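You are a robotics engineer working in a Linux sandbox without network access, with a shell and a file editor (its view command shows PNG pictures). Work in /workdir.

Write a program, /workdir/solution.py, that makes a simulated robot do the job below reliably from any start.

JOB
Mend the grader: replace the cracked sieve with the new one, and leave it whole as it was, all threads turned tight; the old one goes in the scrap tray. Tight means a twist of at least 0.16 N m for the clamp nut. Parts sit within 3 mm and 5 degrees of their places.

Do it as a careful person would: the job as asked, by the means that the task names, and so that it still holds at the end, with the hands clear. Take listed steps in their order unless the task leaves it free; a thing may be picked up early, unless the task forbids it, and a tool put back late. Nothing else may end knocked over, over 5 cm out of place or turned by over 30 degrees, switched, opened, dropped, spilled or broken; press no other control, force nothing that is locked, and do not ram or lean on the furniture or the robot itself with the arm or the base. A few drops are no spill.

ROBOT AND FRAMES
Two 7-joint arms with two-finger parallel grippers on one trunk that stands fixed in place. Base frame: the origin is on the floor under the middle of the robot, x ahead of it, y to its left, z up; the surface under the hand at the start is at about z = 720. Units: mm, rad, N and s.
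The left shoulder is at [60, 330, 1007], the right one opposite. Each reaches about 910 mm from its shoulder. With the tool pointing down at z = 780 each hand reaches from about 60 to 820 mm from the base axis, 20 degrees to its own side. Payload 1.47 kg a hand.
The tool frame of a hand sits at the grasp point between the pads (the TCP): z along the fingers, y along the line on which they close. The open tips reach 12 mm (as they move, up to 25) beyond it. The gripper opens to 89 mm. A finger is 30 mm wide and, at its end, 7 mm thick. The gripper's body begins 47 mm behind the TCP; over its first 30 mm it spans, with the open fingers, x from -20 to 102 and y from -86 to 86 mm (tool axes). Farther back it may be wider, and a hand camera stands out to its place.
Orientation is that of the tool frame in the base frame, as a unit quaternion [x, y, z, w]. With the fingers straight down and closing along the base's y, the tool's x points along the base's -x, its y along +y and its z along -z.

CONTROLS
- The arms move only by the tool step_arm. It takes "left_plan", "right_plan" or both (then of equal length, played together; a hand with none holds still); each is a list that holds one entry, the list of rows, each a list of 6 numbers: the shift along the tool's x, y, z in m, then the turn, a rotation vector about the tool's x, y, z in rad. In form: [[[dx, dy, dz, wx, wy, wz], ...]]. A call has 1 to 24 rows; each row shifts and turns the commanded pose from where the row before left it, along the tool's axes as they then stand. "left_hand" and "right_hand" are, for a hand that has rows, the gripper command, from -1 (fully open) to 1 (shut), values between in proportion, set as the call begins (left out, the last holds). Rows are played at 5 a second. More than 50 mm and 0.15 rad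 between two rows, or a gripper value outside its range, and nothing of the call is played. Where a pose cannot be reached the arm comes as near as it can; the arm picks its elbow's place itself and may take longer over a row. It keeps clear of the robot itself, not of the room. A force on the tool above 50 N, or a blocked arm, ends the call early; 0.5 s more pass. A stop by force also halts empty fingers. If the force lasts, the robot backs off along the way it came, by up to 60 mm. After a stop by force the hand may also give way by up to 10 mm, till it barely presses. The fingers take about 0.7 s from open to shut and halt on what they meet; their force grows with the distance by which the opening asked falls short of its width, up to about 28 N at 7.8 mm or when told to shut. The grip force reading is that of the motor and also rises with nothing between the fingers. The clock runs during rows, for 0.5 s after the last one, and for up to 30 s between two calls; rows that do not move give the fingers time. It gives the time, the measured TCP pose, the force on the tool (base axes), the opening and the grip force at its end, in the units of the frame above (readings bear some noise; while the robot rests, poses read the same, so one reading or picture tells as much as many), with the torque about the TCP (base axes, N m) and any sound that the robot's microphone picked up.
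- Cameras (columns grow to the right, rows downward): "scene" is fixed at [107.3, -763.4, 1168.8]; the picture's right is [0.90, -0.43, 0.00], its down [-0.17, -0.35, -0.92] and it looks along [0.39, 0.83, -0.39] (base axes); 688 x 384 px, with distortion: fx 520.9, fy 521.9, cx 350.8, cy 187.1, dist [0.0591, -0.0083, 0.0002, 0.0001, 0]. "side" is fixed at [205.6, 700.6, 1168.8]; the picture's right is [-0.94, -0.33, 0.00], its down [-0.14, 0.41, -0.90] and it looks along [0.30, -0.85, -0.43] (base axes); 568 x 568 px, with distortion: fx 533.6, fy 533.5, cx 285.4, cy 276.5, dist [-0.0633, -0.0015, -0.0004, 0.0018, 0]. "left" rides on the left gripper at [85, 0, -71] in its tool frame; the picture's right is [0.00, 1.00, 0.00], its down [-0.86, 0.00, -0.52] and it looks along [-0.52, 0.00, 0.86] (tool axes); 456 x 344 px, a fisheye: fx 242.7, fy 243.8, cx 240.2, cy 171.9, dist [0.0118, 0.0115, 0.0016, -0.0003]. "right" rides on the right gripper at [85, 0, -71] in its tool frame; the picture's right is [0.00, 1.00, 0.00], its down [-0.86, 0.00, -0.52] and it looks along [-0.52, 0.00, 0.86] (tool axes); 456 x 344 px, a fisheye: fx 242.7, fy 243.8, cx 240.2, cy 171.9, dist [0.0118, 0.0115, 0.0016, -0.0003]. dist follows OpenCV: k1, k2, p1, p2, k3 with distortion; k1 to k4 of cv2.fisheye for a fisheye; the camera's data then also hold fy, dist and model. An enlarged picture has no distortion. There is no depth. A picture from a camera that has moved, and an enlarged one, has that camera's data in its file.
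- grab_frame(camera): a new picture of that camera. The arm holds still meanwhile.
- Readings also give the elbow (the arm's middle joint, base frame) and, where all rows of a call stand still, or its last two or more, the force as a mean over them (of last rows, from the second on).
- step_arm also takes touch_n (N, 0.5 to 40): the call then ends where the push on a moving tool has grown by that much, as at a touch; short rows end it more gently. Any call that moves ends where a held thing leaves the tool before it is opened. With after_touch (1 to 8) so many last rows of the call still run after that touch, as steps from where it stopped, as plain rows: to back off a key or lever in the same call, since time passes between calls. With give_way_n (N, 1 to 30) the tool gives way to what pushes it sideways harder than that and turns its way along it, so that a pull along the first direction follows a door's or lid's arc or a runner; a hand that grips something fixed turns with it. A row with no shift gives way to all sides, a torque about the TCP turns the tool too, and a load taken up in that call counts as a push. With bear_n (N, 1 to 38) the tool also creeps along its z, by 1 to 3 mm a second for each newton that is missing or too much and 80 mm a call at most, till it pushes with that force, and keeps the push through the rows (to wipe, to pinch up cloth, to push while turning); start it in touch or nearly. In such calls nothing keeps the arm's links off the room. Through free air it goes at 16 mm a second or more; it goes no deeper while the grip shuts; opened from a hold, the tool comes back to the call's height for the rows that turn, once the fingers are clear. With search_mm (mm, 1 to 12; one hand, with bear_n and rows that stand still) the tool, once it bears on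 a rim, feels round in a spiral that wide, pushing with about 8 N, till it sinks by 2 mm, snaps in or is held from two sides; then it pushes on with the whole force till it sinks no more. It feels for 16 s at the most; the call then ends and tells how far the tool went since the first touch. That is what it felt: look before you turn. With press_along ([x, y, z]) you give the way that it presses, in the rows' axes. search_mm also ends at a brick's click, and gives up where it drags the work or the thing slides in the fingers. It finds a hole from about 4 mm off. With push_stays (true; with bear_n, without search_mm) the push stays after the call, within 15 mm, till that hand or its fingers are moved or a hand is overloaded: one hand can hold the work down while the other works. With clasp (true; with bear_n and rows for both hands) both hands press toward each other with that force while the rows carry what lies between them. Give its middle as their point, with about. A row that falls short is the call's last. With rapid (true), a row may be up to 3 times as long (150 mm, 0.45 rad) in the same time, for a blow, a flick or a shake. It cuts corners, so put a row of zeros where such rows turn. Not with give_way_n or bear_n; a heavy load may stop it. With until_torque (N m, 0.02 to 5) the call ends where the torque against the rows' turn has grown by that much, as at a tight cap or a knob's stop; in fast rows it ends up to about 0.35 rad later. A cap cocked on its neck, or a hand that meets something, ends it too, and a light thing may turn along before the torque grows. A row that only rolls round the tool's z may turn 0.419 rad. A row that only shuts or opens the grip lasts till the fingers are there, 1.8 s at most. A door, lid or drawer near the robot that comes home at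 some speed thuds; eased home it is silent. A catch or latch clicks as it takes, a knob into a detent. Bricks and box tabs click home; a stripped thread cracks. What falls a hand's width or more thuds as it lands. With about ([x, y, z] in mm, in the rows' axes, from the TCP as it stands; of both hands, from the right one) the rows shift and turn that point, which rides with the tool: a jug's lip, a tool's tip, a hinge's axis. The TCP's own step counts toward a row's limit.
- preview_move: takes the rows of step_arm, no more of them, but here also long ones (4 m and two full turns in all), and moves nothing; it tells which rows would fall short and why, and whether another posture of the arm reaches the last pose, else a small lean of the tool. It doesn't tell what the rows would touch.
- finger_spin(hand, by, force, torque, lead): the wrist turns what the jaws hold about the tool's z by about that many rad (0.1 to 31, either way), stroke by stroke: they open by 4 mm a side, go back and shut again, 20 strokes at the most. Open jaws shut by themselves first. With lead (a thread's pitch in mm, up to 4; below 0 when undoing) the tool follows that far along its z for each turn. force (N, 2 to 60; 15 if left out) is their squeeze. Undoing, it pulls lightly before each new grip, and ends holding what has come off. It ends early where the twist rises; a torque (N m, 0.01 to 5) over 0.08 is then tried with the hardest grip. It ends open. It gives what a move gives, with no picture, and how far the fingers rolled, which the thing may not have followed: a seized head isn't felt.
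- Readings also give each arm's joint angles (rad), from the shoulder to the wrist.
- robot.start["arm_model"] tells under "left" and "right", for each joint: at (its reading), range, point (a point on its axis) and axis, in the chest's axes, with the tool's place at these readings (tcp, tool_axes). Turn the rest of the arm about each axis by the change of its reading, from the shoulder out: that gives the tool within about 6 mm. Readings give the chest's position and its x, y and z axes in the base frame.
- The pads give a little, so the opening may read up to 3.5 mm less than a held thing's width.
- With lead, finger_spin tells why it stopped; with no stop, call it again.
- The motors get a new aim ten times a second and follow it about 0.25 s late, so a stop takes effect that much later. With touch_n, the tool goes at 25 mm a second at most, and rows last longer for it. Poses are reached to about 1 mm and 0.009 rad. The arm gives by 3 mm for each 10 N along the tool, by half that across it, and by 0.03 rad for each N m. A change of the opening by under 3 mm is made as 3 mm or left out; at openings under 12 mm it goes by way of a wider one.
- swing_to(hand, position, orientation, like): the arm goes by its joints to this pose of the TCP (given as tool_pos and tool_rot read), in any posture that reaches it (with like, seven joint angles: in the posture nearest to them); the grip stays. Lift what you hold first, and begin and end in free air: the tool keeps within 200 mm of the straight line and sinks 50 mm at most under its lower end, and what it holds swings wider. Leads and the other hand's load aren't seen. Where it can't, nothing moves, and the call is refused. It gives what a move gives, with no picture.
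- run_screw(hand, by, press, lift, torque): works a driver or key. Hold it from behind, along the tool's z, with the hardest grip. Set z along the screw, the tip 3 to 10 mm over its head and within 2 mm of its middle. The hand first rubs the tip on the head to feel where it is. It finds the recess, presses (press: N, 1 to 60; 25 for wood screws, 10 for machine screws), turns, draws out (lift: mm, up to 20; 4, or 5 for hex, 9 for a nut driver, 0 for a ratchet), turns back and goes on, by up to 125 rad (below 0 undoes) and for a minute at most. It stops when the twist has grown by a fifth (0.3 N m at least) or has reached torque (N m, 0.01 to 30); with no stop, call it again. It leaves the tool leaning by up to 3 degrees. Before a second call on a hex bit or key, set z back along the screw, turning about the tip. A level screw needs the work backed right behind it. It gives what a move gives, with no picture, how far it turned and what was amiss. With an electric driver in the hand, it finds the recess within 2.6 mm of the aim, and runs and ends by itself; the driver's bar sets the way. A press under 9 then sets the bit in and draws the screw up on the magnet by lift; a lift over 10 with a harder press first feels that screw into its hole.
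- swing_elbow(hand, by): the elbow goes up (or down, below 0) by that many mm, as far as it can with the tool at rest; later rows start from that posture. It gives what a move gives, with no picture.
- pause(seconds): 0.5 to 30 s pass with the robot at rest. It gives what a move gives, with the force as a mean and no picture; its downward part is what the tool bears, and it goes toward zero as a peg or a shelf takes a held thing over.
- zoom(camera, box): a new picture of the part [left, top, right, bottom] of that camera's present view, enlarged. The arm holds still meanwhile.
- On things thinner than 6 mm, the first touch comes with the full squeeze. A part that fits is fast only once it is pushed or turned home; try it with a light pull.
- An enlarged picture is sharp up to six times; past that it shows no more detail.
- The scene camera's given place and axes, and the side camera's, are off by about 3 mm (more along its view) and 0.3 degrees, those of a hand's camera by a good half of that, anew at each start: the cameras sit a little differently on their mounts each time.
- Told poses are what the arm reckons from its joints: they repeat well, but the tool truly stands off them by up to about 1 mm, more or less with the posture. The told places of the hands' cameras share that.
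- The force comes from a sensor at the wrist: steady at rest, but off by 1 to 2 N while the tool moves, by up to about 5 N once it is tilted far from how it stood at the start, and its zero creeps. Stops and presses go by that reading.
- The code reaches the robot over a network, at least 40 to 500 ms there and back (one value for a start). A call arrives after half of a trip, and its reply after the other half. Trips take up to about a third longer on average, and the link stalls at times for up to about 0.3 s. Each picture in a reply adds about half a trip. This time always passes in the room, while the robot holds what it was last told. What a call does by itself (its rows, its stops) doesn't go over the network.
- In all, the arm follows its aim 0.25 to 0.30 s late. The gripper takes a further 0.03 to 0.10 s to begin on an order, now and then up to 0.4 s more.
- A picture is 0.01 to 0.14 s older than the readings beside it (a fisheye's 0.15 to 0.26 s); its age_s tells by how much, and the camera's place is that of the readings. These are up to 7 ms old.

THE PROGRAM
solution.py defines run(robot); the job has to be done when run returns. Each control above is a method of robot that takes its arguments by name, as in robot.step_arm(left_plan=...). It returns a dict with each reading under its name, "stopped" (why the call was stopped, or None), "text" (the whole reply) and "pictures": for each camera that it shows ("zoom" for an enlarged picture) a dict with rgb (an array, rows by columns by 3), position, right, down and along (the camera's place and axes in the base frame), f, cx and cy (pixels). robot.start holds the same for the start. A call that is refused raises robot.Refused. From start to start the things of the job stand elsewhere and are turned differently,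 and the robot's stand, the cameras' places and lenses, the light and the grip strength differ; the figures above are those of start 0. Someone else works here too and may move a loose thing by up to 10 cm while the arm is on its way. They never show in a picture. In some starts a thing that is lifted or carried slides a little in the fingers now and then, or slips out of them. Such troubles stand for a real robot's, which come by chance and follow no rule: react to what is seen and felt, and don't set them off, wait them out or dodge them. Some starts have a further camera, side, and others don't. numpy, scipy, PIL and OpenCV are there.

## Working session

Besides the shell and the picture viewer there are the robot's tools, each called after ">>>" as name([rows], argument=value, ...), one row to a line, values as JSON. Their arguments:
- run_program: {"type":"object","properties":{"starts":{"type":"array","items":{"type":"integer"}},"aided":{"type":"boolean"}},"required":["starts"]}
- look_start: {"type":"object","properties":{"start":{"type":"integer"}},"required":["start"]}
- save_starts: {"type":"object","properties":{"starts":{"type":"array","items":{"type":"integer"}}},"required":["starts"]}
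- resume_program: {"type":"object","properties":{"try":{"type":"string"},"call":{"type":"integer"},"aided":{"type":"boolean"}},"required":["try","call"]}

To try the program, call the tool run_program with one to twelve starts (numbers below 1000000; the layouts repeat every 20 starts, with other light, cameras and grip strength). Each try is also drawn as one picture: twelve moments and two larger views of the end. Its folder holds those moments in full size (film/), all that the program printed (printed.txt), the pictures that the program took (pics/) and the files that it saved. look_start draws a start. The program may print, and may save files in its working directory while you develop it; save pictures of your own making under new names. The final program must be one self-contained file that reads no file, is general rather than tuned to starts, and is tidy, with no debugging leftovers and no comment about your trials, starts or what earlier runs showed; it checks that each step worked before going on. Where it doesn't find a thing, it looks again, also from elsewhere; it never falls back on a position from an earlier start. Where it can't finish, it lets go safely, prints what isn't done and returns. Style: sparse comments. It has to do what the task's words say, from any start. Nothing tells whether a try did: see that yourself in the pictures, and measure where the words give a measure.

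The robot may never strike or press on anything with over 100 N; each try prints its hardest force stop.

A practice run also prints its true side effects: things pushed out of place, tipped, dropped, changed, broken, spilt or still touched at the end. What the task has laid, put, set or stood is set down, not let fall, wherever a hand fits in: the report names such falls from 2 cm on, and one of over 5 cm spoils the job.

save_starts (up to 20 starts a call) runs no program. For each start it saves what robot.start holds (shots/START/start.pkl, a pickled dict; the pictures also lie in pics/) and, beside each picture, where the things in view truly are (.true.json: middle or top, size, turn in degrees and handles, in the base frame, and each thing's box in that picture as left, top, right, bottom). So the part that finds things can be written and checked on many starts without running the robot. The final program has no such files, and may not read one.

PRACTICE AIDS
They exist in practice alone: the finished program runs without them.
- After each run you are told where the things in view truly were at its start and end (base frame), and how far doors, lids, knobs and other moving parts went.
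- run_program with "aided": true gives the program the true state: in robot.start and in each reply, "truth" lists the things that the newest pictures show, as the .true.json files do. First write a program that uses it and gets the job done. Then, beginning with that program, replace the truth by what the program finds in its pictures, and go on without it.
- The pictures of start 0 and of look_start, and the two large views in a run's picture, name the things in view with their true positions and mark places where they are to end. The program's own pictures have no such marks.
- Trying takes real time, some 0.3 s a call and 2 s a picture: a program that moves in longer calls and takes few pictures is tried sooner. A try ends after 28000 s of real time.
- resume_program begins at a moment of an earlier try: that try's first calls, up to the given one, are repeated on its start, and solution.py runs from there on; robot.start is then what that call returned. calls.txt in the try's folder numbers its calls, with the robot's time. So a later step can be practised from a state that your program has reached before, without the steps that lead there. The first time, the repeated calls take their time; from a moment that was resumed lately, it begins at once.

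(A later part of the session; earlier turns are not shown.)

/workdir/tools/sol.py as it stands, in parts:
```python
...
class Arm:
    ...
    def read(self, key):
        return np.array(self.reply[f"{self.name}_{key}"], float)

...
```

>>> run_program(starts=[0,3,5,19], aided=true)

```text
start 0: the program ran to its end; ended at 635 s after 300 calls; force stops 0; side effects: none; picture: runs/018_start0/film.png
truly, at the start (base frame, mm): green sieve middle [507.0, -100.0, 759.0], turned -90.0 degrees; blue sieve middle [507.0, -100.0, 780.0], turned -90.0 degrees; new sieve middle [407.0, -279.0, 733.0], turned 169.0 degrees; red sieve middle [507.0, -100.0, 822.0], turned -90.0 degrees; grader lid middle [507.0, -100.0, 844.0], turned -90.0 degrees; clamp nut middle [507.0, -100.0, 869.0], turned -90.0 degrees; cracked sieve middle [507.0, -100.0, 801.0], turned -90.0 degrees; scrap tray top [424.0, 149.0, 724.0], turned -106.0 degrees; scrap tray middle [424.0, 149.0, 737.0], turned -106.0 degrees; spindle middle [597.0, 325.0, 765.0], turned -90.0 degrees; grader base middle [507.0, -100.0, 795.0], turned -90.0 degrees; thumb nut middle [447.0, 330.0, 728.0], turned -90.0 degrees; red plug middle [394.0, -446.0, 726.0], turned 0.0 degrees; blue plug middle [488.0, -474.0, 726.0], turned 0.0 degrees; die block middle [597.0, 365.0, 738.0], turned -90.0 degrees; thumb nut middle [447.0, 410.0, 728.0], turned -90.0 degrees
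truly, at the end (base frame, mm): green sieve middle [507.0, -100.0, 759.0], turned -90.0 degrees; blue sieve middle [507.0, -101.0, 780.0], turned -90.0 degrees; new sieve middle [506.0, -101.0, 801.0], turned -91.0 degrees; red sieve middle [507.0, -101.0, 822.0], turned -91.0 degrees; grader lid middle [507.0, -101.0, 844.0], turned -91.0 degrees; clamp nut middle [507.0, -100.0, 868.0], turned -8.0 degrees; cracked sieve middle [427.0, 149.0, 737.0], turned -66.0 degrees; scrap tray top [424.0, 149.0, 724.0], turned -106.0 degrees; red plug middle [394.0, -446.0, 726.0], turned 0.0 degrees; thumb nut middle [447.0, 410.0, 728.0], turned -90.0 degrees; black plug middle [347.0, -556.0, 726.0], turned 0.0 degrees; thumb nut middle [447.0, 330.0, 728.0], turned -90.0 degrees; blue plug middle [488.0, -474.0, 726.0], turned 0.0 degrees; spindle middle [597.0, 325.0, 765.0], turned -90.0 degrees; cup die middle [597.0, 410.0, 756.0], turned -90.0 degrees; green plug middle [441.0, -647.0, 726.0], turned 0.0 degrees
F[1.6, 4.0, 0.1] T0.04 o38.7 j2.335  
   #281 t598.6 r 1r {'right_hand': -0.21621621621621623} p[506.0, -99.6, 885.7] F[0.0, -0.4, 0.1] T0.0 o54.1 j2.342  
   #282 t601.9 r 12r {} p[506.4, -102.3, 885.8] F[0.3, -0.6, -0.4] T-0.01 o54.1 j-2.365  
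   #283 t603.3 r 3r {} p[506.2, -101.8, 886.1] F[0.4, -0.6, -0.6] T-0.01 o54.1 j-2.363  
   #284 t604.5 r 1r {'right_hand': 1.0} p[506.4, -100.4, 885.7] F[1.3, 1.9, -0.5] T-0.02 o38.7 j-2.36  
   #285 t608.4 r 17r {'until_torque': 0.1} p[505.4, -100.3, 885.4] F[0.6, 0.5, 0.2] T0.01 o38.7 j0.276 STOP ['stopped in row 12 (right hand): the torque grew by the amount asked; the commanded pose is now the measured one']
   #286 t609.6 r 1r {'right_hand': -0.21621621621621623} p[505.4, -100.3, 885.4] F[0.4, -0.6, -0.3] T0.0 o54.1 j0.272  
   #287 t611.1 r 3r {} p[505.5, -100.4, 885.7] F[0.5, -0.6, -0.1] T-0.01 o54.1 j-0.581  
   #288 t612.5 r 3r {} p[506.1, -101.6, 884.5] F[0.7, -0.6, -0.2] T-0.01 o54.1 j-0.579  
   #289 t613.8 r 1r {'right_hand': 1.0} p[505.5, -101.0, 884.9] F[-2.5, -0.3, 1.0] T-0.06 o39.7 j-0.581  
   #290 t615.0 r 2r {} p[505.6, -101.0, 884.9] F[-4.9, -1.2, 5.8] T-0.02 o39.7 j-0.581  
   #291 t620.1 r 23r {'until_torque': 0.3} p[505.2, -100.5, 884.8] F[-1.1, 0.5, 0.2] T-0.21 o39.7 j-0.052 STOP ['stopped in row 12 (right hand): the torque grew by the amount asked; the commanded pose is now the measured one']
turned 0.5379776596640657
   #292 t621.4 r 1r {'right_hand': -0.21621621621621623} p[505.2, -100.5, 884.9] F[0.0, -0.4, -0.2] T-0.01 o53.6 j-0.063  
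   #293 t622.7 r 2r {} p[505.1, -100.6, 884.8] F[0.2, -0.9, -0.1] T0.0 o53.6 j-0.592  
   #294 t624.2 r 3r {} p[505.9, -100.9, 885.0] F[0.2, -0.8, -0.1] T-0.01 o53.6 j-0.588  
   #295 t625.4 r 1r {'right_hand': 1.0} p[505.8, -100.6, 885.2] F[-1.4, 1.9, 0.0] T0.15 o39.7 j-0.593  
   #296 t626.7 r 2r {} p[505.8, -100.6, 885.2] F[-3.1, 0.7, 4.6] T-0.11 o39.7 j-0.595  
   #297 t628.0 r 23r {'until_torque': 0.3} p[505.9, -100.4, 885.2] F[-0.2, 0.8, 0.2] T-0.22 o39.7 j-0.543 STOP ['stopped in row 3 (right hand): the torque grew by the amount asked; the commanded pose is now the measured one']
turned 0.04408884230974941
   #298 t629.3 r 1r {'right_hand': -0.3513513513513513} p[505.8, -100.5, 885.2] F[0.4, -0.4, 0.1] T-0.01 o60.5 j-0.555  
   #299 t631.1 r 5r {} p[506.0, -100.5, 920.2] F[0.4, -0.6, -0.3] T0.0 o60.5 j-0.569  
== #299 t631.1 inspect []
   #300 t634.6 r 13r {} p[331.7, -431.5, 1000.5] F[0.4, -0.2, -0.3] T-0.01 o60.5 j-2.082  
The grader is mended.

start 3: the program ran to its end; ended at 624 s after 303 calls; force stops 0; side effects: none; picture: runs/018_start3/film.png
truly, at the start (base frame, mm): green sieve middle [507.0, 100.0, 759.0], turned -90.0 degrees; blue sieve middle [507.0, 100.0, 780.0], turned -90.0 degrees; new sieve middle [420.0, -80.0, 733.0], turned -98.0 degrees; red sieve middle [507.0, 100.0, 822.0], turned -90.0 degrees; grader lid middle [507.0, 100.0, 844.0], turned -90.0 degrees; clamp nut middle [507.0, 100.0, 869.0], turned -90.0 degrees; cracked sieve middle [507.0, 100.0, 801.0], turned -90.0 degrees; scrap tray top [505.0, 317.0, 724.0], turned -56.0 degrees; grader base middle [507.0, 100.0, 795.0], turned -90.0 degrees; blue plug middle [488.0, -274.0, 726.0], turned 0.0 degrees; red plug middle [394.0, -246.0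, 726.0], turned 0.0 degrees; scrap tray middle [505.0, 317.0, 737.0], turned -56.0 degrees
truly, at the end (base frame, mm): green sieve middle [507.0, 100.0, 759.0], turned -90.0 degrees; blue sieve middle [507.0, 100.0, 780.0], turned -90.0 degrees; new sieve middle [507.0, 100.0, 801.0], turned -90.0 degrees; red sieve middle [507.0, 101.0, 822.0], turned -90.0 degrees; grader lid middle [507.0, 100.0, 844.0], turned -89.0 degrees; clamp nut middle [507.0, 100.0, 868.0], turned -14.0 degrees; cracked sieve middle [506.0, 320.0, 737.0], turned -63.0 degrees; scrap tray top [505.0, 317.0, 724.0], turned -56.0 degrees; black plug middle [347.0, -356.0, 726.0], turned 0.0 degrees; green plug middle [441.0, -447.0, 726.0], turned 0.0 degrees; thumb nut middle [447.0, 530.0, 728.0], turned -90.0 degrees; red plug middle [394.0, -246.0, 726.0], turned 0.0 degrees; scrap tray middle [505.0, 317.0, 737.0], turned -56.0 degrees; thumb nut middle [447.0, 610.0, 728.0], turned -90.0 degrees; blue plug middle [488.0, -274.0, 726.0], turned 0.0 degrees; spindle middle [597.0, 525.0, 765.0], turned -90.0 degrees
63  
   #283 t586.3 l 17r {'until_torque': 0.1} p[506.8, 99.8, 884.9] F[4.0, 0.7, -0.1] T0.04 o39.2 j-2.353  
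   #284 t587.5 l 1r {'left_hand': -0.21621621621621623} p[505.7, 99.3, 886.1] F[0.3, 0.1, -0.1] T-0.01 o54.0 j-2.347  
   #285 t590.6 l 12r {} p[506.2, 100.0, 885.9] F[0.3, 0.2, 0.1] T0.0 o54.0 j2.36  
   #286 t592.0 l 3r {} p[505.9, 99.3, 885.8] F[0.2, 0.3, -0.2] T0.0 o54.0 j2.356  
   #287 t593.7 l 1r {'left_hand': 1.0} p[507.2, 99.5, 886.2] F[3.4, -0.7, 0.6] T-0.04 o39.6 j2.358  
   #288 t597.5 l 17r {'until_torque': 0.1} p[506.5, 100.3, 885.6] F[2.4, 1.2, -0.3] T-0.1 o39.6 j-0.216 STOP ['stopped in row 10 (left hand): the torque grew by the amount asked; the commanded pose is now the measured one']
   #289 t598.6 l 1r {'left_hand': -0.21621621621621623} p[506.4, 100.3, 885.5] F[0.4, 0.1, -0.4] T0.0 o53.6 j-0.204  
   #290 t600.0 l 3r {} p[506.5, 100.0, 886.3] F[0.6, 0.1, 0.1] T0.0 o53.6 j0.588  
   #291 t601.3 l 3r {} p[505.8, 99.1, 884.4] F[0.4, 0.1, -0.2] T0.0 o53.6 j0.586  
   #292 t602.7 l 1r {'left_hand': 1.0} p[505.9, 99.9, 884.8] F[-0.1, 1.9, 0.3] T-0.08 o39.2 j0.586  
   #293 t603.9 l 2r {} p[505.9, 99.9, 884.8] F[-1.6, 2.4, 4.8] T0.04 o39.2 j0.586  
   #294 t608.5 l 23r {'until_torque': 0.3} p[506.2, 100.4, 884.6] F[0.8, 0.6, -0.3] T-0.23 o39.2 j-0.068 STOP ['stopped in row 15 (left hand): the torque grew by the amount asked; the commanded pose is now the measured one']
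turned 0.6586260440726082
   #295 t609.7 l 1r {'left_hand': -0.21621621621621623} p[506.2, 100.4, 884.6] F[0.6, -0.1, -0.5] T0.0 o54.5 j-0.066  
   #296 t610.8 l 2r {} p[506.4, 100.9, 884.2] F[0.5, 0.4, -0.2] T0.0 o54.5 j0.592  
   #297 t612.2 l 3r {} p[505.9, 99.4, 885.2] F[0.6, 0.3, -0.5] T-0.01 o54.5 j0.592  
   #298 t614.1 l 1r {'left_hand': 1.0} p[506.0, 99.9, 885.3] F[0.7, 0.4, -0.3] T-0.09 o39.2 j0.59  
   #299 t615.2 l 2r {} p[505.9, 99.9, 885.3] F[-1.9, 1.8, 5.2] T-0.09 o39.2 j0.59  
   #300 t616.5 l 23r {'until_torque': 0.3} p[507.0, 100.3, 885.3] F[1.7, -0.8, -0.6] T-0.34 o38.8 j0.534 STOP ['stopped in row 3 (left hand): the torque grew by the amount asked; the commanded pose is now the measured one']
turned 0.05138679164722326
   #301 t617.9 l 1r {'left_hand': -0.3513513513513513} p[507.0, 100.3, 885.3] F[0.4, 0.3, -0.2] T-0.01 o60.1 j0.538  
   #302 t619.6 l 5r {} p[506.6, 100.4, 920.3] F[0.6, 0.4, -0.1] T-0.01 o60.1 j0.527  
== #302 t619.6 inspect []
   #303 t624.0 l 18r {} p[328.2, 428.6, 999.8] F[0.4, 0.2, 0.0] T0.0 o60.1 j-1.936  
The grader is mended.

start 5: the program ran to its end; ended at 611 s after 329 calls; force stops 0; side effects: none; picture: runs/018_start5/film.png
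truly, at the start (base frame, mm): green sieve middle [607.0, -100.0, 759.0], turned -90.0 degrees; blue sieve middle [607.0, -100.0, 780.0], turned -90.0 degrees; new sieve middle [586.0, -285.0, 733.0], turned -95.0 degrees; red sieve middle [607.0, -100.0, 822.0], turned -90.0 degrees; grader lid middle [607.0, -100.0, 844.0], turned -90.0 degrees; clamp nut middle [607.0, -100.0, 869.0], turned -90.0 degrees; cracked sieve middle [607.0, -100.0, 801.0], turned -90.0 degrees; scrap tray top [616.0, 163.0, 724.0], turned -95.0 degrees; red plug middle [494.0, -446.0, 726.0], turned 0.0 degrees
truly, at the end (base frame, mm): green sieve middle [607.0, -100.0, 759.0], turned -90.0 degrees; blue sieve middle [607.0, -100.0, 780.0], turned -90.0 degrees; new sieve middle [608.0, -100.0, 801.0], turned -91.0 degrees; red sieve middle [608.0, -100.0, 822.0], turned -90.0 degrees; grader lid middle [608.0, -100.0, 844.0], turned -90.0 degrees; clamp nut middle [607.0, -100.0, 868.0], turned 18.0 degrees; cracked sieve middle [619.0, 164.0, 737.0], turned -75.0 degrees; scrap tray top [616.0, 163.0, 724.0], turned -95.0 degrees; red plug middle [494.0, -446.0, 726.0], turned 0.0 degrees; black plug middle [447.0, -556.0, 726.0], turned 0.0 degrees; thumb nut middle [547.0, 410.0, 728.0], turned -90.0 degrees; thumb nut middle [547.0, 330.0, 728.0], turned -90.0 degrees; blue plug middle [588.0, -474.0, 726.0], turned 0.0 degrees; green plug middle [541.0, -647.0, 726.0], turned 0.0 degrees; spindle middle [697.0, 325.0, 765.0], turned -90.0 degrees; cup die middle [697.0, 410.0, 756.0], turned -90.0 degrees
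86.8] F[-3.1, 0.0, -0.5] T0.03 o38.8 j2.349  
   #310 t577.3 r 1r {'right_hand': -0.21621621621621623} p[608.3, -99.8, 887.1] F[0.2, -0.5, -0.6] T0.0 o54.0 j2.349  
   #311 t580.5 r 12r {} p[608.4, -99.7, 887.0] F[0.3, -0.2, -0.6] T-0.01 o54.0 j-2.138  
   #312 t581.8 r 3r {} p[608.6, -100.0, 887.2] F[0.0, -0.4, -0.6] T0.0 o54.0 j-2.135  
   #313 t582.9 r 1r {'right_hand': 1.0} p[608.6, -100.0, 887.2] F[0.3, -0.4, -0.6] T0.0 o39.2 j-2.135  
   #314 t586.1 r 17r {'until_torque': 0.1} p[607.4, -99.4, 886.5] F[-1.8, -0.6, 0.0] T-0.08 o39.2 j0.326 STOP ['stopped in row 11 (right hand): the torque grew by the amount asked; the commanded pose is now the measured one']
   #315 t587.2 r 1r {'right_hand': -0.21621621621621623} p[607.4, -99.4, 886.5] F[0.0, -0.3, -0.6] T0.0 o54.0 j0.326  
   #316 t588.5 r 3r {} p[607.2, -99.9, 886.2] F[-0.1, -0.3, -0.7] T-0.01 o54.0 j-0.543  
   #317 t589.8 r 3r {} p[608.2, -99.9, 886.2] F[-0.1, -0.3, -0.6] T-0.01 o54.0 j-0.534  
   #318 t591.6 r 1r {'right_hand': 1.0} p[608.0, -99.6, 886.3] F[-3.1, -0.3, 0.5] T-0.08 o39.2 j-0.534  
   #319 t592.7 r 2r {} p[608.0, -99.6, 886.3] F[-5.5, -0.8, 5.3] T-0.05 o39.2 j-0.534  
   #320 t597.3 r 23r {'until_torque': 0.3} p[608.0, -99.5, 886.2] F[-0.3, -0.6, -0.5] T-0.1 o39.2 j-0.044 STOP ['stopped in row 12 (right hand): the torque grew by the amount asked; the commanded pose is now the measured one']
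turned 0.5345214310552864
   #321 t598.4 r 1r {'right_hand': -0.21621621621621623} p[608.0, -99.5, 886.3] F[-0.1, -0.3, -0.5] T-0.01 o54.0 j-0.052  
   #322 t599.4 r 2r {} p[607.9, -99.1, 886.2] F[0.0, -0.3, -0.7] T0.0 o54.0 j-0.56  
   #323 t600.7 r 3r {} p[608.1, -99.4, 886.4] F[-0.1, -0.1, -0.6] T-0.01 o54.0 j-0.557  
   #324 t601.8 r 1r {'right_hand': 1.0} p[608.7, -99.0, 886.8] F[1.4, 0.5, -0.1] T0.09 o38.8 j-0.557  
   #325 t602.9 r 2r {} p[608.6, -99.0, 886.8] F[-0.8, 0.4, 5.2] T-0.07 o38.8 j-0.559  
   #326 t604.0 r 23r {'until_torque': 0.3} p[608.6, -99.1, 886.8] F[0.3, 0.4, -0.1] T-0.15 o38.8 j-0.522 STOP ['stopped in row 3 (right hand): the torque grew by the amount asked; the commanded pose is now the measured one']
turned 0.025456292475768638
   #327 t605.3 r 1r {'right_hand': -0.3513513513513513} p[608.6, -99.1, 886.8] F[-0.1, -0.4, -0.7] T0.0 o60.0 j-0.532  
   #328 t607.0 r 5r {} p[608.5, -99.4, 921.3] F[0.2, -0.3, -0.6] T0.0 o60.0 j-0.504  
== #328 t607.0 inspect []
   #329 t610.5 r 14r {} p[330.8, -430.0, 1000.8] F[-0.1, -0.4, -0.5] T-0.01 o60.0 j-1.478  
The grader is mended.

start 19: the program ran to its end; ended at 587 s after 300 calls; force stops 0; side effects: none; picture: runs/018_start19/film.png
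truly, at the start (base frame, mm): green sieve middle [507.0, -50.0, 759.0], turned -90.0 degrees; blue sieve middle [507.0, -50.0, 780.0], turned -90.0 degrees; new sieve middle [440.0, -228.0, 733.0], turned 122.0 degrees; red sieve middle [507.0, -50.0, 822.0], turned -90.0 degrees; grader lid middle [507.0, -50.0, 844.0], turned -90.0 degrees; clamp nut middle [507.0, -50.0, 869.0], turned -90.0 degrees; cracked sieve middle [507.0, -50.0, 801.0], turned -90.0 degrees; scrap tray top [427.0, 127.0, 724.0], turned -94.0 degrees; grader base middle [507.0, -50.0, 795.0], turned -90.0 degrees; scrap tray middle [427.0, 127.0, 737.0], turned -94.0 degrees; blue plug middle [488.0, -424.0, 726.0], turned 0.0 degrees; red plug middle [394.0, -396.0, 726.0], turned 0.0 degrees; leaflet middle [759.0, -57.0, 853.0], turned -79.0 degrees; black plug middle [347.0, -506.0, 726.0], turned 0.0 degrees; thumb nut middle [447.0, 380.0, 728.0], turned -90.0 degrees; spindle middle [597.0, 375.0, 765.0], turned -90.0 degrees
truly, at the end (base frame, mm): green sieve middle [507.0, -50.0, 759.0], turned -90.0 degrees; blue sieve middle [507.0, -50.0, 780.0], turned -90.0 degrees; new sieve middle [507.0, -50.0, 801.0], turned -92.0 degrees; red sieve middle [507.0, -50.0, 822.0], turned -91.0 degrees; grader lid middle [508.0, -50.0, 844.0], turned -91.0 degrees; clamp nut middle [507.0, -50.0, 868.0], turned -2.0 degrees; cracked sieve middle [428.0, 130.0, 737.0], turned -79.0 degrees; scrap tray top [427.0, 127.0, 724.0], turned -94.0 degrees; red plug middle [394.0, -396.0, 726.0], turned 0.0 degrees; black plug middle [347.0, -506.0, 726.0], turned 0.0 degrees; thumb nut middle [447.0, 460.0, 728.0], turned -90.0 degrees; thumb nut middle [447.0, 380.0, 728.0], turned -90.0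 degrees; blue plug middle [488.0, -424.0, 726.0], turned 0.0 degrees; green plug middle [441.0, -596.0, 726.0], turned 0.0 degrees; spindle middle [597.0, 375.0, 765.0], turned -90.0 degrees; cup die middle [597.0, 460.0, 756.0], turned -90.0 degrees
p[507.4, -49.0, 885.6] F[1.2, 0.1, 0.5] T-0.02 o39.3 j2.363  
   #281 t552.0 r 1r {'right_hand': -0.21621621621621623} p[507.3, -49.6, 886.3] F[-0.3, -0.5, 0.4] T0.0 o54.4 j2.363  
   #282 t555.3 r 13r {} p[508.2, -49.2, 886.3] F[-0.2, -0.4, 0.3] T0.0 o54.4 j-2.143  
   #283 t556.6 r 3r {} p[507.8, -49.0, 885.0] F[-0.2, -0.4, 0.3] T0.0 o54.4 j-2.14  
   #284 t558.2 r 1r {'right_hand': 1.0} p[507.6, -49.5, 885.3] F[-0.1, -0.7, 0.3] T-0.01 o39.6 j-2.138  
   #285 t562.2 r 17r {'until_torque': 0.1} p[506.5, -49.1, 885.0] F[-2.4, -1.5, 1.6] T-0.11 o39.6 j0.443 STOP ['stopped in row 12 (right hand): the torque grew by the amount asked; the commanded pose is now the measured one']
   #286 t563.3 r 1r {'right_hand': -0.21621621621621623} p[506.6, -49.1, 885.0] F[-0.4, -0.3, 0.7] T0.0 o53.6 j0.443  
   #287 t564.6 r 3r {} p[506.9, -48.9, 884.7] F[-0.3, -0.3, 0.5] T0.0 o53.6 j-0.553  
   #288 t565.8 r 3r {} p[507.5, -49.4, 884.9] F[-0.4, -0.4, 0.2] T0.0 o53.6 j-0.555  
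   #289 t566.9 r 1r {'right_hand': 1.0} p[506.9, -49.5, 886.3] F[-1.5, -1.1, 3.2] T-0.05 o39.6 j-0.553  
   #290 t568.0 r 2r {} p[507.0, -49.5, 886.3] F[-4.1, -2.5, 9.3] T-0.06 o39.6 j-0.553  
   #291 t573.2 r 23r {'until_torque': 0.3} p[508.2, -48.8, 885.6] F[0.3, 0.1, 1.3] T0.08 o38.8 j0.138 STOP ['stopped in row 16 (right hand): the torque grew by the amount asked; the commanded pose is now the measured one']
turned 0.7156086180313075
   #292 t574.3 r 1r {'right_hand': -0.21621621621621623} p[508.1, -48.8, 885.5] F[-0.2, -0.5, 0.4] T0.0 o54.1 j0.138  
   #293 t575.4 r 2r {} p[508.3, -48.7, 885.3] F[-0.1, -0.3, 0.1] T-0.01 o54.1 j-0.562  
   #294 t576.6 r 3r {} p[506.9, -49.4, 885.7] F[-0.4, -0.3, 0.4] T-0.01 o54.1 j-0.557  
   #295 t578.0 r 1r {'right_hand': 1.0} p[506.9, -49.4, 885.7] F[0.3, -0.2, 0.2] T-0.24 o40.0 j-0.557  
   #296 t579.1 r 2r {} p[506.9, -49.4, 885.7] F[-3.0, -1.6, 5.9] T-0.1 o40.0 j-0.557  
   #297 t580.2 r 23r {'until_torque': 0.3} p[507.0, -49.1, 885.6] F[-0.8, 0.7, 0.6] T-0.06 o40.0 j-0.536 STOP ['stopped in row 3 (right hand): the torque grew by the amount asked; the commanded pose is now the measured one']
turned 0.016138004428102093
   #298 t581.3 r 1r {'right_hand': -0.3513513513513513} p[507.0, -49.1, 885.6] F[-0.4, -0.2, 0.5] T0.0 o60.0 j-0.538  
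   #299 t583.0 r 5r {} p[506.7, -49.5, 920.8] F[-0.2, -0.4, 0.5] T-0.01 o60.0 j-0.513  
== #299 t583.0 inspect []
   #300 t586.5 r 14r {} p[331.9, -430.5, 999.8] F[0.0, -0.4, 0.7] T-0.01 o60.0 j-1.644  
The grader is mended.
```

```bash
cd /workdir; ls runs/018_start0; cat > tools/brief.py <<'EOF'
import sys,re,os
for d in sys.argv[1:]:
    f=d+'/log.txt' if os.path.exists(d+'/log.txt') else d+'/printed.txt'
    L=open(f).read().split('\n'); print('#####',d)
    steps=[]; low=[]
    for l in L:
        if l.startswith('=='):
            m=re.match(r"== #(\d+) t([\d.]+) (\w+) \[(.*)\]",l); a=m[4].replace("'",'').replace(' sieve','').replace('clamp ','').replace('left','L').replace('right','R').replace(', True','').replace(', False','').replace(', ','.')
            steps.append(f"{m[3]}({a})@{m[1]}")
        elif l.startswith(' #'):
            m=re.search(r"(share|score|match) ([\d.]+)",l)
            if m and float(m[2])<{'share':0.66,'score':0.8,'match':0.55}[m[1]]: low.append(l[:170])
        elif l.startswith('   #'):
            if ('[\'' in l or '["' in l) and 'truth' not in l and 'torque grew' not in l: low.append(l[:330])
        elif l.strip(): low.append(l[:200])
    print(' '.join(steps)); print('\n'.join(low))
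EOF
python tools/brief.py runs/018_*
```

```text
calls.txt
film
film.png
pics
printed.txt
solution.py
##### runs/018_start0
find(scrap tray)@6 find(new)@6 calibrate(L)@6 calibrate(R)@19 take(R.nut)@28 unscrew(R)@36 park(R.nut)@91 take(R.lid)@99 park(R.lid)@109 take(R.red)@117 park(R.red)@127 take(R.cracked)@137 scrap(R.cracked)@150 take(R.new)@159 mount(R.new)@173 seat(R.new)@179 take(R.red)@184 mount(R.red)@194 seat(R.red)@200 take(R.lid)@205 mount(R.lid)@215 seat(R.lid)@220 take(R.nut)@225 mount(R.nut)@235 screw_on(R)@240 inspect()@299
 #94 fit NUT [378.96 -152.30 765.14 | -0.0 -0.4 -0.4] -> [377.32 -154.49 766.75 | 0.1 -0.4 -9.3] share 0.31
 #154 fit TRAY [419.33 148.67 720.14 | 0.0 0.0 71.4] -> [426.67 146.78 720.14 | 0.0 -0.0 73.9] share 0.65
turned 0.5379776596640657
turned 0.04408884230974941
The grader is mended.
##### runs/018_start19
find(scrap tray)@6 find(new)@6 calibrate(L)@6 calibrate(R)@19 take(R.nut)@27 unscrew(R)@35 park(R.nut)@90 take(R.lid)@98 park(R.lid)@108 take(L.red)@116 park(L.red)@128 take(L.cracked)@137 scrap(L.cracked)@149 take(R.new)@158 mount(R.new)@168 seat(R.new)@174 take(L.red)@179 mount(L.red)@191 seat(L.red)@198 take(R.lid)@203 mount(R.lid)@215 seat(R.lid)@220 take(R.nut)@225 mount(R.nut)@235 screw_on(R)@240 inspect()@299
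turned 0.7156086180313075
turned 0.016138004428102093
The grader is mended.
##### runs/018_start3
find(scrap tray)@6 find(new)@6 calibrate(R)@6 calibrate(L)@18 take(L.nut)@26 unscrew(L)@34 park(L.nut)@89 take(L.lid)@97 park(L.lid)@107 take(R.red)@115 park(R.red)@127 take(L.cracked)@136 scrap(L.cracked)@148 take(L.new)@158 let_go()@163 find(new)@164 take(L.new)@167 mount(L.new)@176 seat(L.new)@181 take(R.red)@186 mount(R.red)@197 seat(R.red)@202 take(L.lid)@207 mount(L.lid)@218 seat(L.lid)@223 take(L.nut)@228 mount(L.nut)@238 screw_on(L)@243 inspect()@302
 #92 fit NUT [382.62 37.82 764.81 | 0.0 -0.0 -37.1] -> [383.64 39.14 765.57 | -0.0 0.1 -26.0] share 0.27
 #163 seek YELLOW span 14 -> [418.00 -72.00 720.00 | 0.0 0.0 0.0] score 0.23
 #163 best_fit YELLOW [418.00 -72.00 720.00 | 0.0 0.0 0.0] -> [418.49 -69.73 719.78 | -0.5 0.5 0.0] share 0.32
the new sieve is not where it was: looking again
turned 0.6586260440726082
turned 0.05138679164722326
The grader is mended.
##### runs/018_start5
find(scrap tray)@6 find(new)@6 calibrate(R)@6 take(R.nut)@18 unscrew(R)@26 park(R.nut)@81 take(R.lid)@89 park(R.lid)@99 take(R.red)@107 park(R.red)@117 hand_over(cracked)@126 take(R.cracked)@126 park(R.cracked)@138 take(L.cracked)@146 scrap(L.cracked)@157 take(R.new)@168 mount(R.new)@179 seat(R.new)@185 take(R.red)@190 mount(R.red)@200 seat(R.red)@205 take(R.red)@210 mount(R.red)@220 seat(R.red)@229 take(R.lid)@234 mount(R.lid)@244 seat(R.lid)@249 take(R.nut)@254 mount(R.nut)@264 screw_on(R)@269 inspect()@328
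 #84 fit NUT [470.33 91.33 765.90 | -0.2 0.0 21.6] -> [468.99 91.36 768.46 | -0.3 -0.1 1.2] share 0.46
turned 0.5345214310552864
turned 0.025456292475768638
The grader is mended.
```

```bash
cd /workdir; ls; wc -l src/*.py; cat src/a_vision.py
```

```text
lib0.py
pics
runs
shots
solution.py
src
start0
tools
view
  313 src/a_vision.py
  109 src/b_find.py
  138 src/c_arm.py
  567 src/d_job.py
  110 src/z_dev.py
 1237 total
"""Replace the cracked sieve of the button grader.

Units are mm and rad in the base frame. The pose of a part is
[x, y, z of the middle of its foot, lean about x, lean about y, yaw].
"""
import cv2
import numpy as np
from scipy.optimize import least_squares
from scipy.spatial.transform import Rotation

UP = np.array([0.0, 0.0, 1.0])


def rot(vector):
    return cv2.Rodrigues(np.array(vector, float))[0]


def rotvec(matrix):
    return Rotation.from_matrix(matrix).as_rotvec()


def wrap(angle, period=2 * np.pi):
    return (angle + period / 2) % period - period / 2


def unit(v):
    return v / np.linalg.norm(v, axis=-1, keepdims=True)


def apart(a, b):
    return np.linalg.norm(np.asarray(a)[..., :2] - np.asarray(b)[..., :2], axis=-1)


def level(xy, z, yaw=0.0):
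    return np.array([xy[0], xy[1], z, 0.0, 0.0, yaw])


def axes_of(pose):
    return rot([pose[3], pose[4], 0]) @ rot(UP * pose[5])


def pose_of(position, axes):
    lean = np.cross(UP, axes[:, 2])
    lean *= np.arctan2(np.linalg.norm(lean), axes[2, 2]) / max(np.linalg.norm(lean), 1e-12)
    flat = rot(-lean) @ axes
    return np.array([*position, lean[0], lean[1], np.arctan2(flat[1, 0], flat[0, 0])])


def lean_of(pose):
    return np.hypot(pose[3], pose[4])


def ring(radius, z=0.0, n=48, phase=0.0):
    a = phase + np.arange(n) * 2 * np.pi / n
    return np.column_stack([radius * np.cos(a), radius * np.sin(a), np.full(n, float(z))])


def disc(radius, step):
    g = np.arange(-(radius // step), radius // step + 1) * step
    x, y = np.meshgrid(g, g)
    keep = np.hypot(x, y) <= radius
    return np.column_stack([x[keep], y[keep], np.zeros(keep.sum())])


def fingertip(opening):
    """How far the tips reach beyond the TCP."""
    return np.interp(opening, [0, 20, 30, 40, 60, 89], [24.5, 25.5, 25, 24.4, 21.4, 12.7])


# ---------------------------------------------------------------- pictures

def tint(colours, name):
    r, g, b = colours[..., 0], colours[..., 1], colours[..., 2]
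    if name == "yellow":
        return np.minimum(r, g) - b
    if name == "red":
        return r - np.maximum(g, b)
    if name == "green":
        return g - np.maximum(r, b)
    if name == "blue":
        return b - np.maximum(r, g)
    if name == "cream":
        return 3 * g - 2 * b
    return -(r + g + b) / 3


class View:
    """A picture with its camera. fix corrects the mount; tool is (position, axes, opening)."""

    def __init__(self, picture, fix=np.zeros(6), tool=None):
        self.picture, self.tool = picture, tool
        self.rgb = cv2.GaussianBlur(np.asarray(picture["rgb"], np.float32), (0, 0), 0.7)
        self.log = np.log(self.rgb + 10)
        self.eye, self.axes = self.mounted(fix)

    def mounted(self, fix):
        told = np.column_stack([self.picture[k] for k in ("right", "down", "along")])
        return self.picture["position"] + told @ fix[:3], told @ rot(fix[3:])

    def project(self, points, plain=False):
        pic = self.picture
        x, y, z = np.moveaxis((points - self.eye) @ self.axes, -1, 0)
        k = pic.get("dist")
        if pic.get("model") == "fisheye" and not plain:
            r = np.hypot(x, y) + 1e-9
            t = np.arctan2(r, z)
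            s = t * np.polyval([k[3], k[2], k[1], k[0], 1], np.minimum(t, 1.5) ** 2) / r
            u, v = x * s, y * s
        else:
            u, v = x / np.maximum(z, 1e-3), y / np.maximum(z, 1e-3)
            if k is not None and not plain:
                q = np.minimum(u * u + v * v, 2)
                s = np.polyval([k[4], k[1], k[0], 1], q)
                u, v = (u * s + 2 * k[2] * u * v + k[3] * (q + 2 * u * u),
                        v * s + 2 * k[3] * u * v + k[2] * (q + 2 * v * v))
        return np.stack([pic["f"] * u + pic["cx"], pic.get("fy", pic["f"]) * v + pic["cy"]], -1)

    def sample(self, image, points):
        """Values of the image at the points; NaN outside it."""
        uv = np.clip(self.project(points), -9, 9999).astype(np.float32)
        flat = uv.reshape(-1, 2)
        rows = np.resize(flat, (-(-len(flat) // 1024), 1024, 2))
        got = cv2.remap(image, rows, None, cv2.INTER_LINEAR, borderValue=(np.nan,) * 3)
        return got.reshape(-1, *image.shape[2:])[:len(flat)].reshape(*uv.shape[:-1], *image.shape[2:])

    def fingers_hide(self, points):
        hidden = np.zeros(points.shape[:-1], bool)
        if self.tool is not None:
            position, axes, opening = self.tool
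            eye, ray = (self.eye - position) @ axes, (points - self.eye) @ axes
            tip = fingertip(opening)
            for x in (17, 0, -17):
                t = (x - eye[0]) / np.minimum(ray[..., 0], -1e-6)
                out, z = np.abs(eye[1] + t * ray[..., 1]) - opening / 2, eye[2] + t * ray[..., 2]
                hidden |= (z < tip + 2) & (out > -2) & (out < 16 + 1.5 * np.maximum(0, tip - 30 - z))
                hidden |= z < -42
        return hidden


# ---------------------------------------------------------------- shapes

def plain(angle):
    return 1.0


def lobed(angle):
    return 1 + 0.0675 * (np.cos(6 * angle) - 1)


def square(angle):
    return (np.cos(angle) ** 16 + np.sin(angle) ** 16) ** (-1 / 16)


class Shape:
    """Rings of (inner radius, outer radius, foot, top), the first one the widest, with rows of holes in a floor."""

    def __init__(self, colour, contrast, rings, holes=(), form=plain, period=0.0, bore=None):
        self.colour, self.contrast, self.rings, self.holes = colour, contrast, rings, holes
        self.form, self.period, self.bore = form, period, bore
        _, radius, self.low, self.high = rings[0]
        self.height = max(r[3] for r in rings)
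        self.rim = ring(radius, 0, 120)
        self.rim *= np.reshape(self.swell(self.rim), (-1, 1))
        self.radius = np.linalg.norm(self.rim, axis=1).max()
        loops = [self.rim + self.high * UP, self.rim + self.low * UP]
        for count, radius, size in holes:
            loops += [middle + ring(size / 2, z, 14) for middle in ring(radius, 0, count) for z in (0, 3)]
        self.points = np.vstack(loops)
        self.tangents = unit(np.vstack([np.roll(p, -1, 0) - np.roll(p, 1, 0) for p in loops]))
        self.on_rim = np.arange(len(self.points)) < 2 * len(self.rim)

    def swell(self, p):
        return self.form(np.arctan2(p[..., 1], p[..., 0]))

    def pierced(self, p, yaw=0.0):
        r, angle = np.hypot(p[..., 0], p[..., 1]), np.arctan2(p[..., 1], p[..., 0]) - yaw
        inside = np.zeros(angle.shape, bool)
        for count, radius, size in self.holes:
            a = wrap(angle, 2 * np.pi / count)
            inside |= np.hypot(r * np.cos(a) - radius, r * np.sin(a)) < size / 2
        return inside

    def hit(self, eye, points, floor=True):
        """Whether the rays from the eye through the points meet the shape (in its own frame)."""
        ray = points - eye
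        ray = ray / np.minimum(ray[:, 2:], -1e-6)
        met = np.zeros(len(points), bool)
        for inner, outer, foot, top in self.rings:
            if floor or top > 3:
                levels = np.linspace(foot, top, int((top - foot) / 1.5) + 2)
                p = eye + (levels - eye[2])[:, None, None] * ray
                r = np.hypot(p[..., 0], p[..., 1]) / self.swell(p)
                solid = (r >= inner) & (r <= outer)
                met |= (solid & ~self.pierced(p) if top <= 3 else solid).any(0)
        return met

    def hides(self, pose, eye, points):
        axes = axes_of(pose)
        return self.hit((eye - pose[:3]) @ axes, (points - pose[:3]) @ axes)


SIEVE_RINGS = [(53, 56, 6, 27), (49, 52.5, 0, 9), (0, 50, 0, 3), (0, 10, 0, 20)]
YELLOW = Shape("yellow", 0.3, SIEVE_RINGS, [(13, 38.8, 16), (6, 20.3, 16)], period=2 * np.pi)
RED = Shape("red", 0.3, SIEVE_RINGS, [(10, 36.7, 20)], period=np.pi / 5)
LID = Shape("cream", 0.08, [(0, 56, 6, 9.7), (0, 52.5, 0, 6), (0, 15, 9, 28)], bore=(5.7, 28))
NUT = Shape("dark", 0.5, [(0, 20, 4, 19), (0, 13, 0, 4)], form=lobed, period=np.pi / 3)
BASE = Shape("dark", 0.3, [(0, 70, 0, 10)])
COLUMN = Shape("dark", 0.3, [(0, 57, 12, 120)])
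TRAY = Shape("dark", 0.15, [(75, 80, 0, 35), (0, 78, 0, 4)], form=square, period=np.pi / 2)


def outline(view, shape, pose, blockers=()):
    """The visible silhouette: indices of the shape's points, and outward directions in its frame."""
    axes = axes_of(pose)
    eye = (view.eye - pose[:3]) @ axes
    side = unit(np.cross(shape.points - eye, shape.tangents))
    a, b = shape.hit(eye, shape.points + 0.3 * side), shape.hit(eye, shape.points - 0.3 * side)
    out = np.where(a[:, None], -side, side)
    keep = a != b
    for shift in (-2, 2):
        p = (shape.points + shift * out) @ axes.T + pose[:3]
        keep &= np.isfinite(view.sample(view.rgb[..., 0], p)) & ~view.fingers_hide(p)
        for other, other_pose in blockers:
            keep &= ~other.hides(other_pose, view.eye, p)
    return np.flatnonzero(keep), out[keep]


def trace(view, shape, pose, reach, blockers=(), rim_only=False):
    """Edges near the silhouette, as model points and the planes (camera frame) they should lie in."""
    index, out = outline(view, shape, pose, blockers)
    if rim_only:
        index, out = index[shape.on_rim[index]], out[shape.on_rim[index]]
    if len(index) < 8:
        return np.zeros((0, 3)), np.zeros((0, 3)), 0
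    axes = axes_of(pose)
    p = shape.points[index] @ axes.T + pose[:3]
    out, along = out @ axes.T, shape.tangents[index] @ axes.T
    s = np.arange(-reach - 0.5, reach + 0.55, 0.1)
    lines = p[:, None] + s[:, None] * out[:, None]
    image = tint(view.rgb, shape.colour)
    profile = np.mean([view.sample(image, lines + d * along[:, None]) for d in (-0.7, 0, 0.7)], 0)
    drop = np.nan_to_num(profile[:, :-6] - profile[:, 6:])
    drop = cv2.GaussianBlur(drop.astype(np.float32), (7, 1), 1.5)
    peak = drop.argmax(1)
    strength = drop.max(1)
    good = (peak > 0) & (peak < drop.shape[1] - 1) & (strength > max(0.8, 0.15 * np.median(strength)))
    seen = p + s[peak + 3][:, None] * out
    planes = unit(np.cross(seen - view.eye, along)) @ view.axes
    return shape.points[index][good], planes[good], len(index)


def misses(points, planes, pose, eye, axes):
    return (((points @ axes_of(pose).T + pose[:3] - eye) @ axes) * planes).sum(1)


def softened(errors, reach):
    e = errors / (reach / 6)
    return np.sign(e) * np.sqrt(np.log1p(e * e))


def fit(view, shape, pose, sigma, blockers=(), reaches=(4, 2, 1.2), rim_only=False):
    """Refine a pose; sigma is how well each of its values is known. Also gives the share of edges that agree."""
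    start, sigma = np.array(pose, float), np.maximum(sigma, 1e-6)
    pose, share = start, 0.0
    for reach in reaches:
        points, planes, count = trace(view, shape, pose, reach, blockers, rim_only)
        if len(points) < 8:
            return start, 0.0

        def errors(x):
            return np.append(softened(misses(points, planes, start + x * sigma, view.eye, view.axes), reach), x)

        pose = start + least_squares(errors, (pose - start) / sigma, max_nfev=30).x * sigma
        share = np.sum(np.abs(misses(points, planes, pose, view.eye, view.axes)) < 0.5) / count
    return pose, share


def best_fit(view, shape, pose, sigma):
    """A shining wall can pass for the rim, so the fit is begun in several ways."""
    flat = fit(view, shape, pose, np.multiply(sigma, [1, 1, 0, 0, 0, 0]), (), (5, 2.5), True)[0]
    ways = [(flat, (2, 1.2)), (pose, (3, 1.5, 1.2)), (pose, (7, 3, 1.5, 1.2))]
    return max((fit(view, shape, start, sigma, (), reaches, True) for start, reaches in ways), key=lambda f: f[1])


def fit_mount(views, items, rise):
    """Correct a hand camera's mount from views all round parts on one axis.

    items are (shape, pose, play, blockers); rise is how well their height is known.
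    Gives the correction, the poses and the share of edges that agree in the worst view.
    """
    sigma = np.array([9, 9, rise] + [1.5] * 3 + [0.003] * 3
                     + [s for item in items for s in (item[2], item[2], 0.2, 0.2)])

    def unpack(x):
        x = x * sigma
        return x[3:9], [item[1] + level(x[:2] + own[:2], x[2] + own[2], own[3])
                        for item, own in zip(items, x[9:].reshape(-1, 4))]

    def gaps(x):
        fix, poses = unpack(x)
        return [np.concatenate([misses(*edges[:2], pose, *view.mounted(fix)) for edges, pose in zip(row, poses)])
                for view, row in zip(views, seen)]

    x = np.zeros(len(sigma))
    for reach in (5, 3, 1.5, 1.2):
        fix, poses = unpack(x)
        for view in views:
            view.eye, view.axes = view.mounted(fix)
        seen = [[trace(view, item[0], pose, reach, item[3], True) for item, pose in zip(items, poses)]
                for view in views]
        x = least_squares(lambda x: np.append(0.3 * softened(np.concatenate(gaps(x)), reach), x), x, max_nfev=30).x
    shares = [np.sum(np.abs(e) < 0.5) / max(1, sum(edges[2] for edges in row)) for e, row in zip(gaps(x), seen)]
    return (*unpack(x), min(shares))
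```

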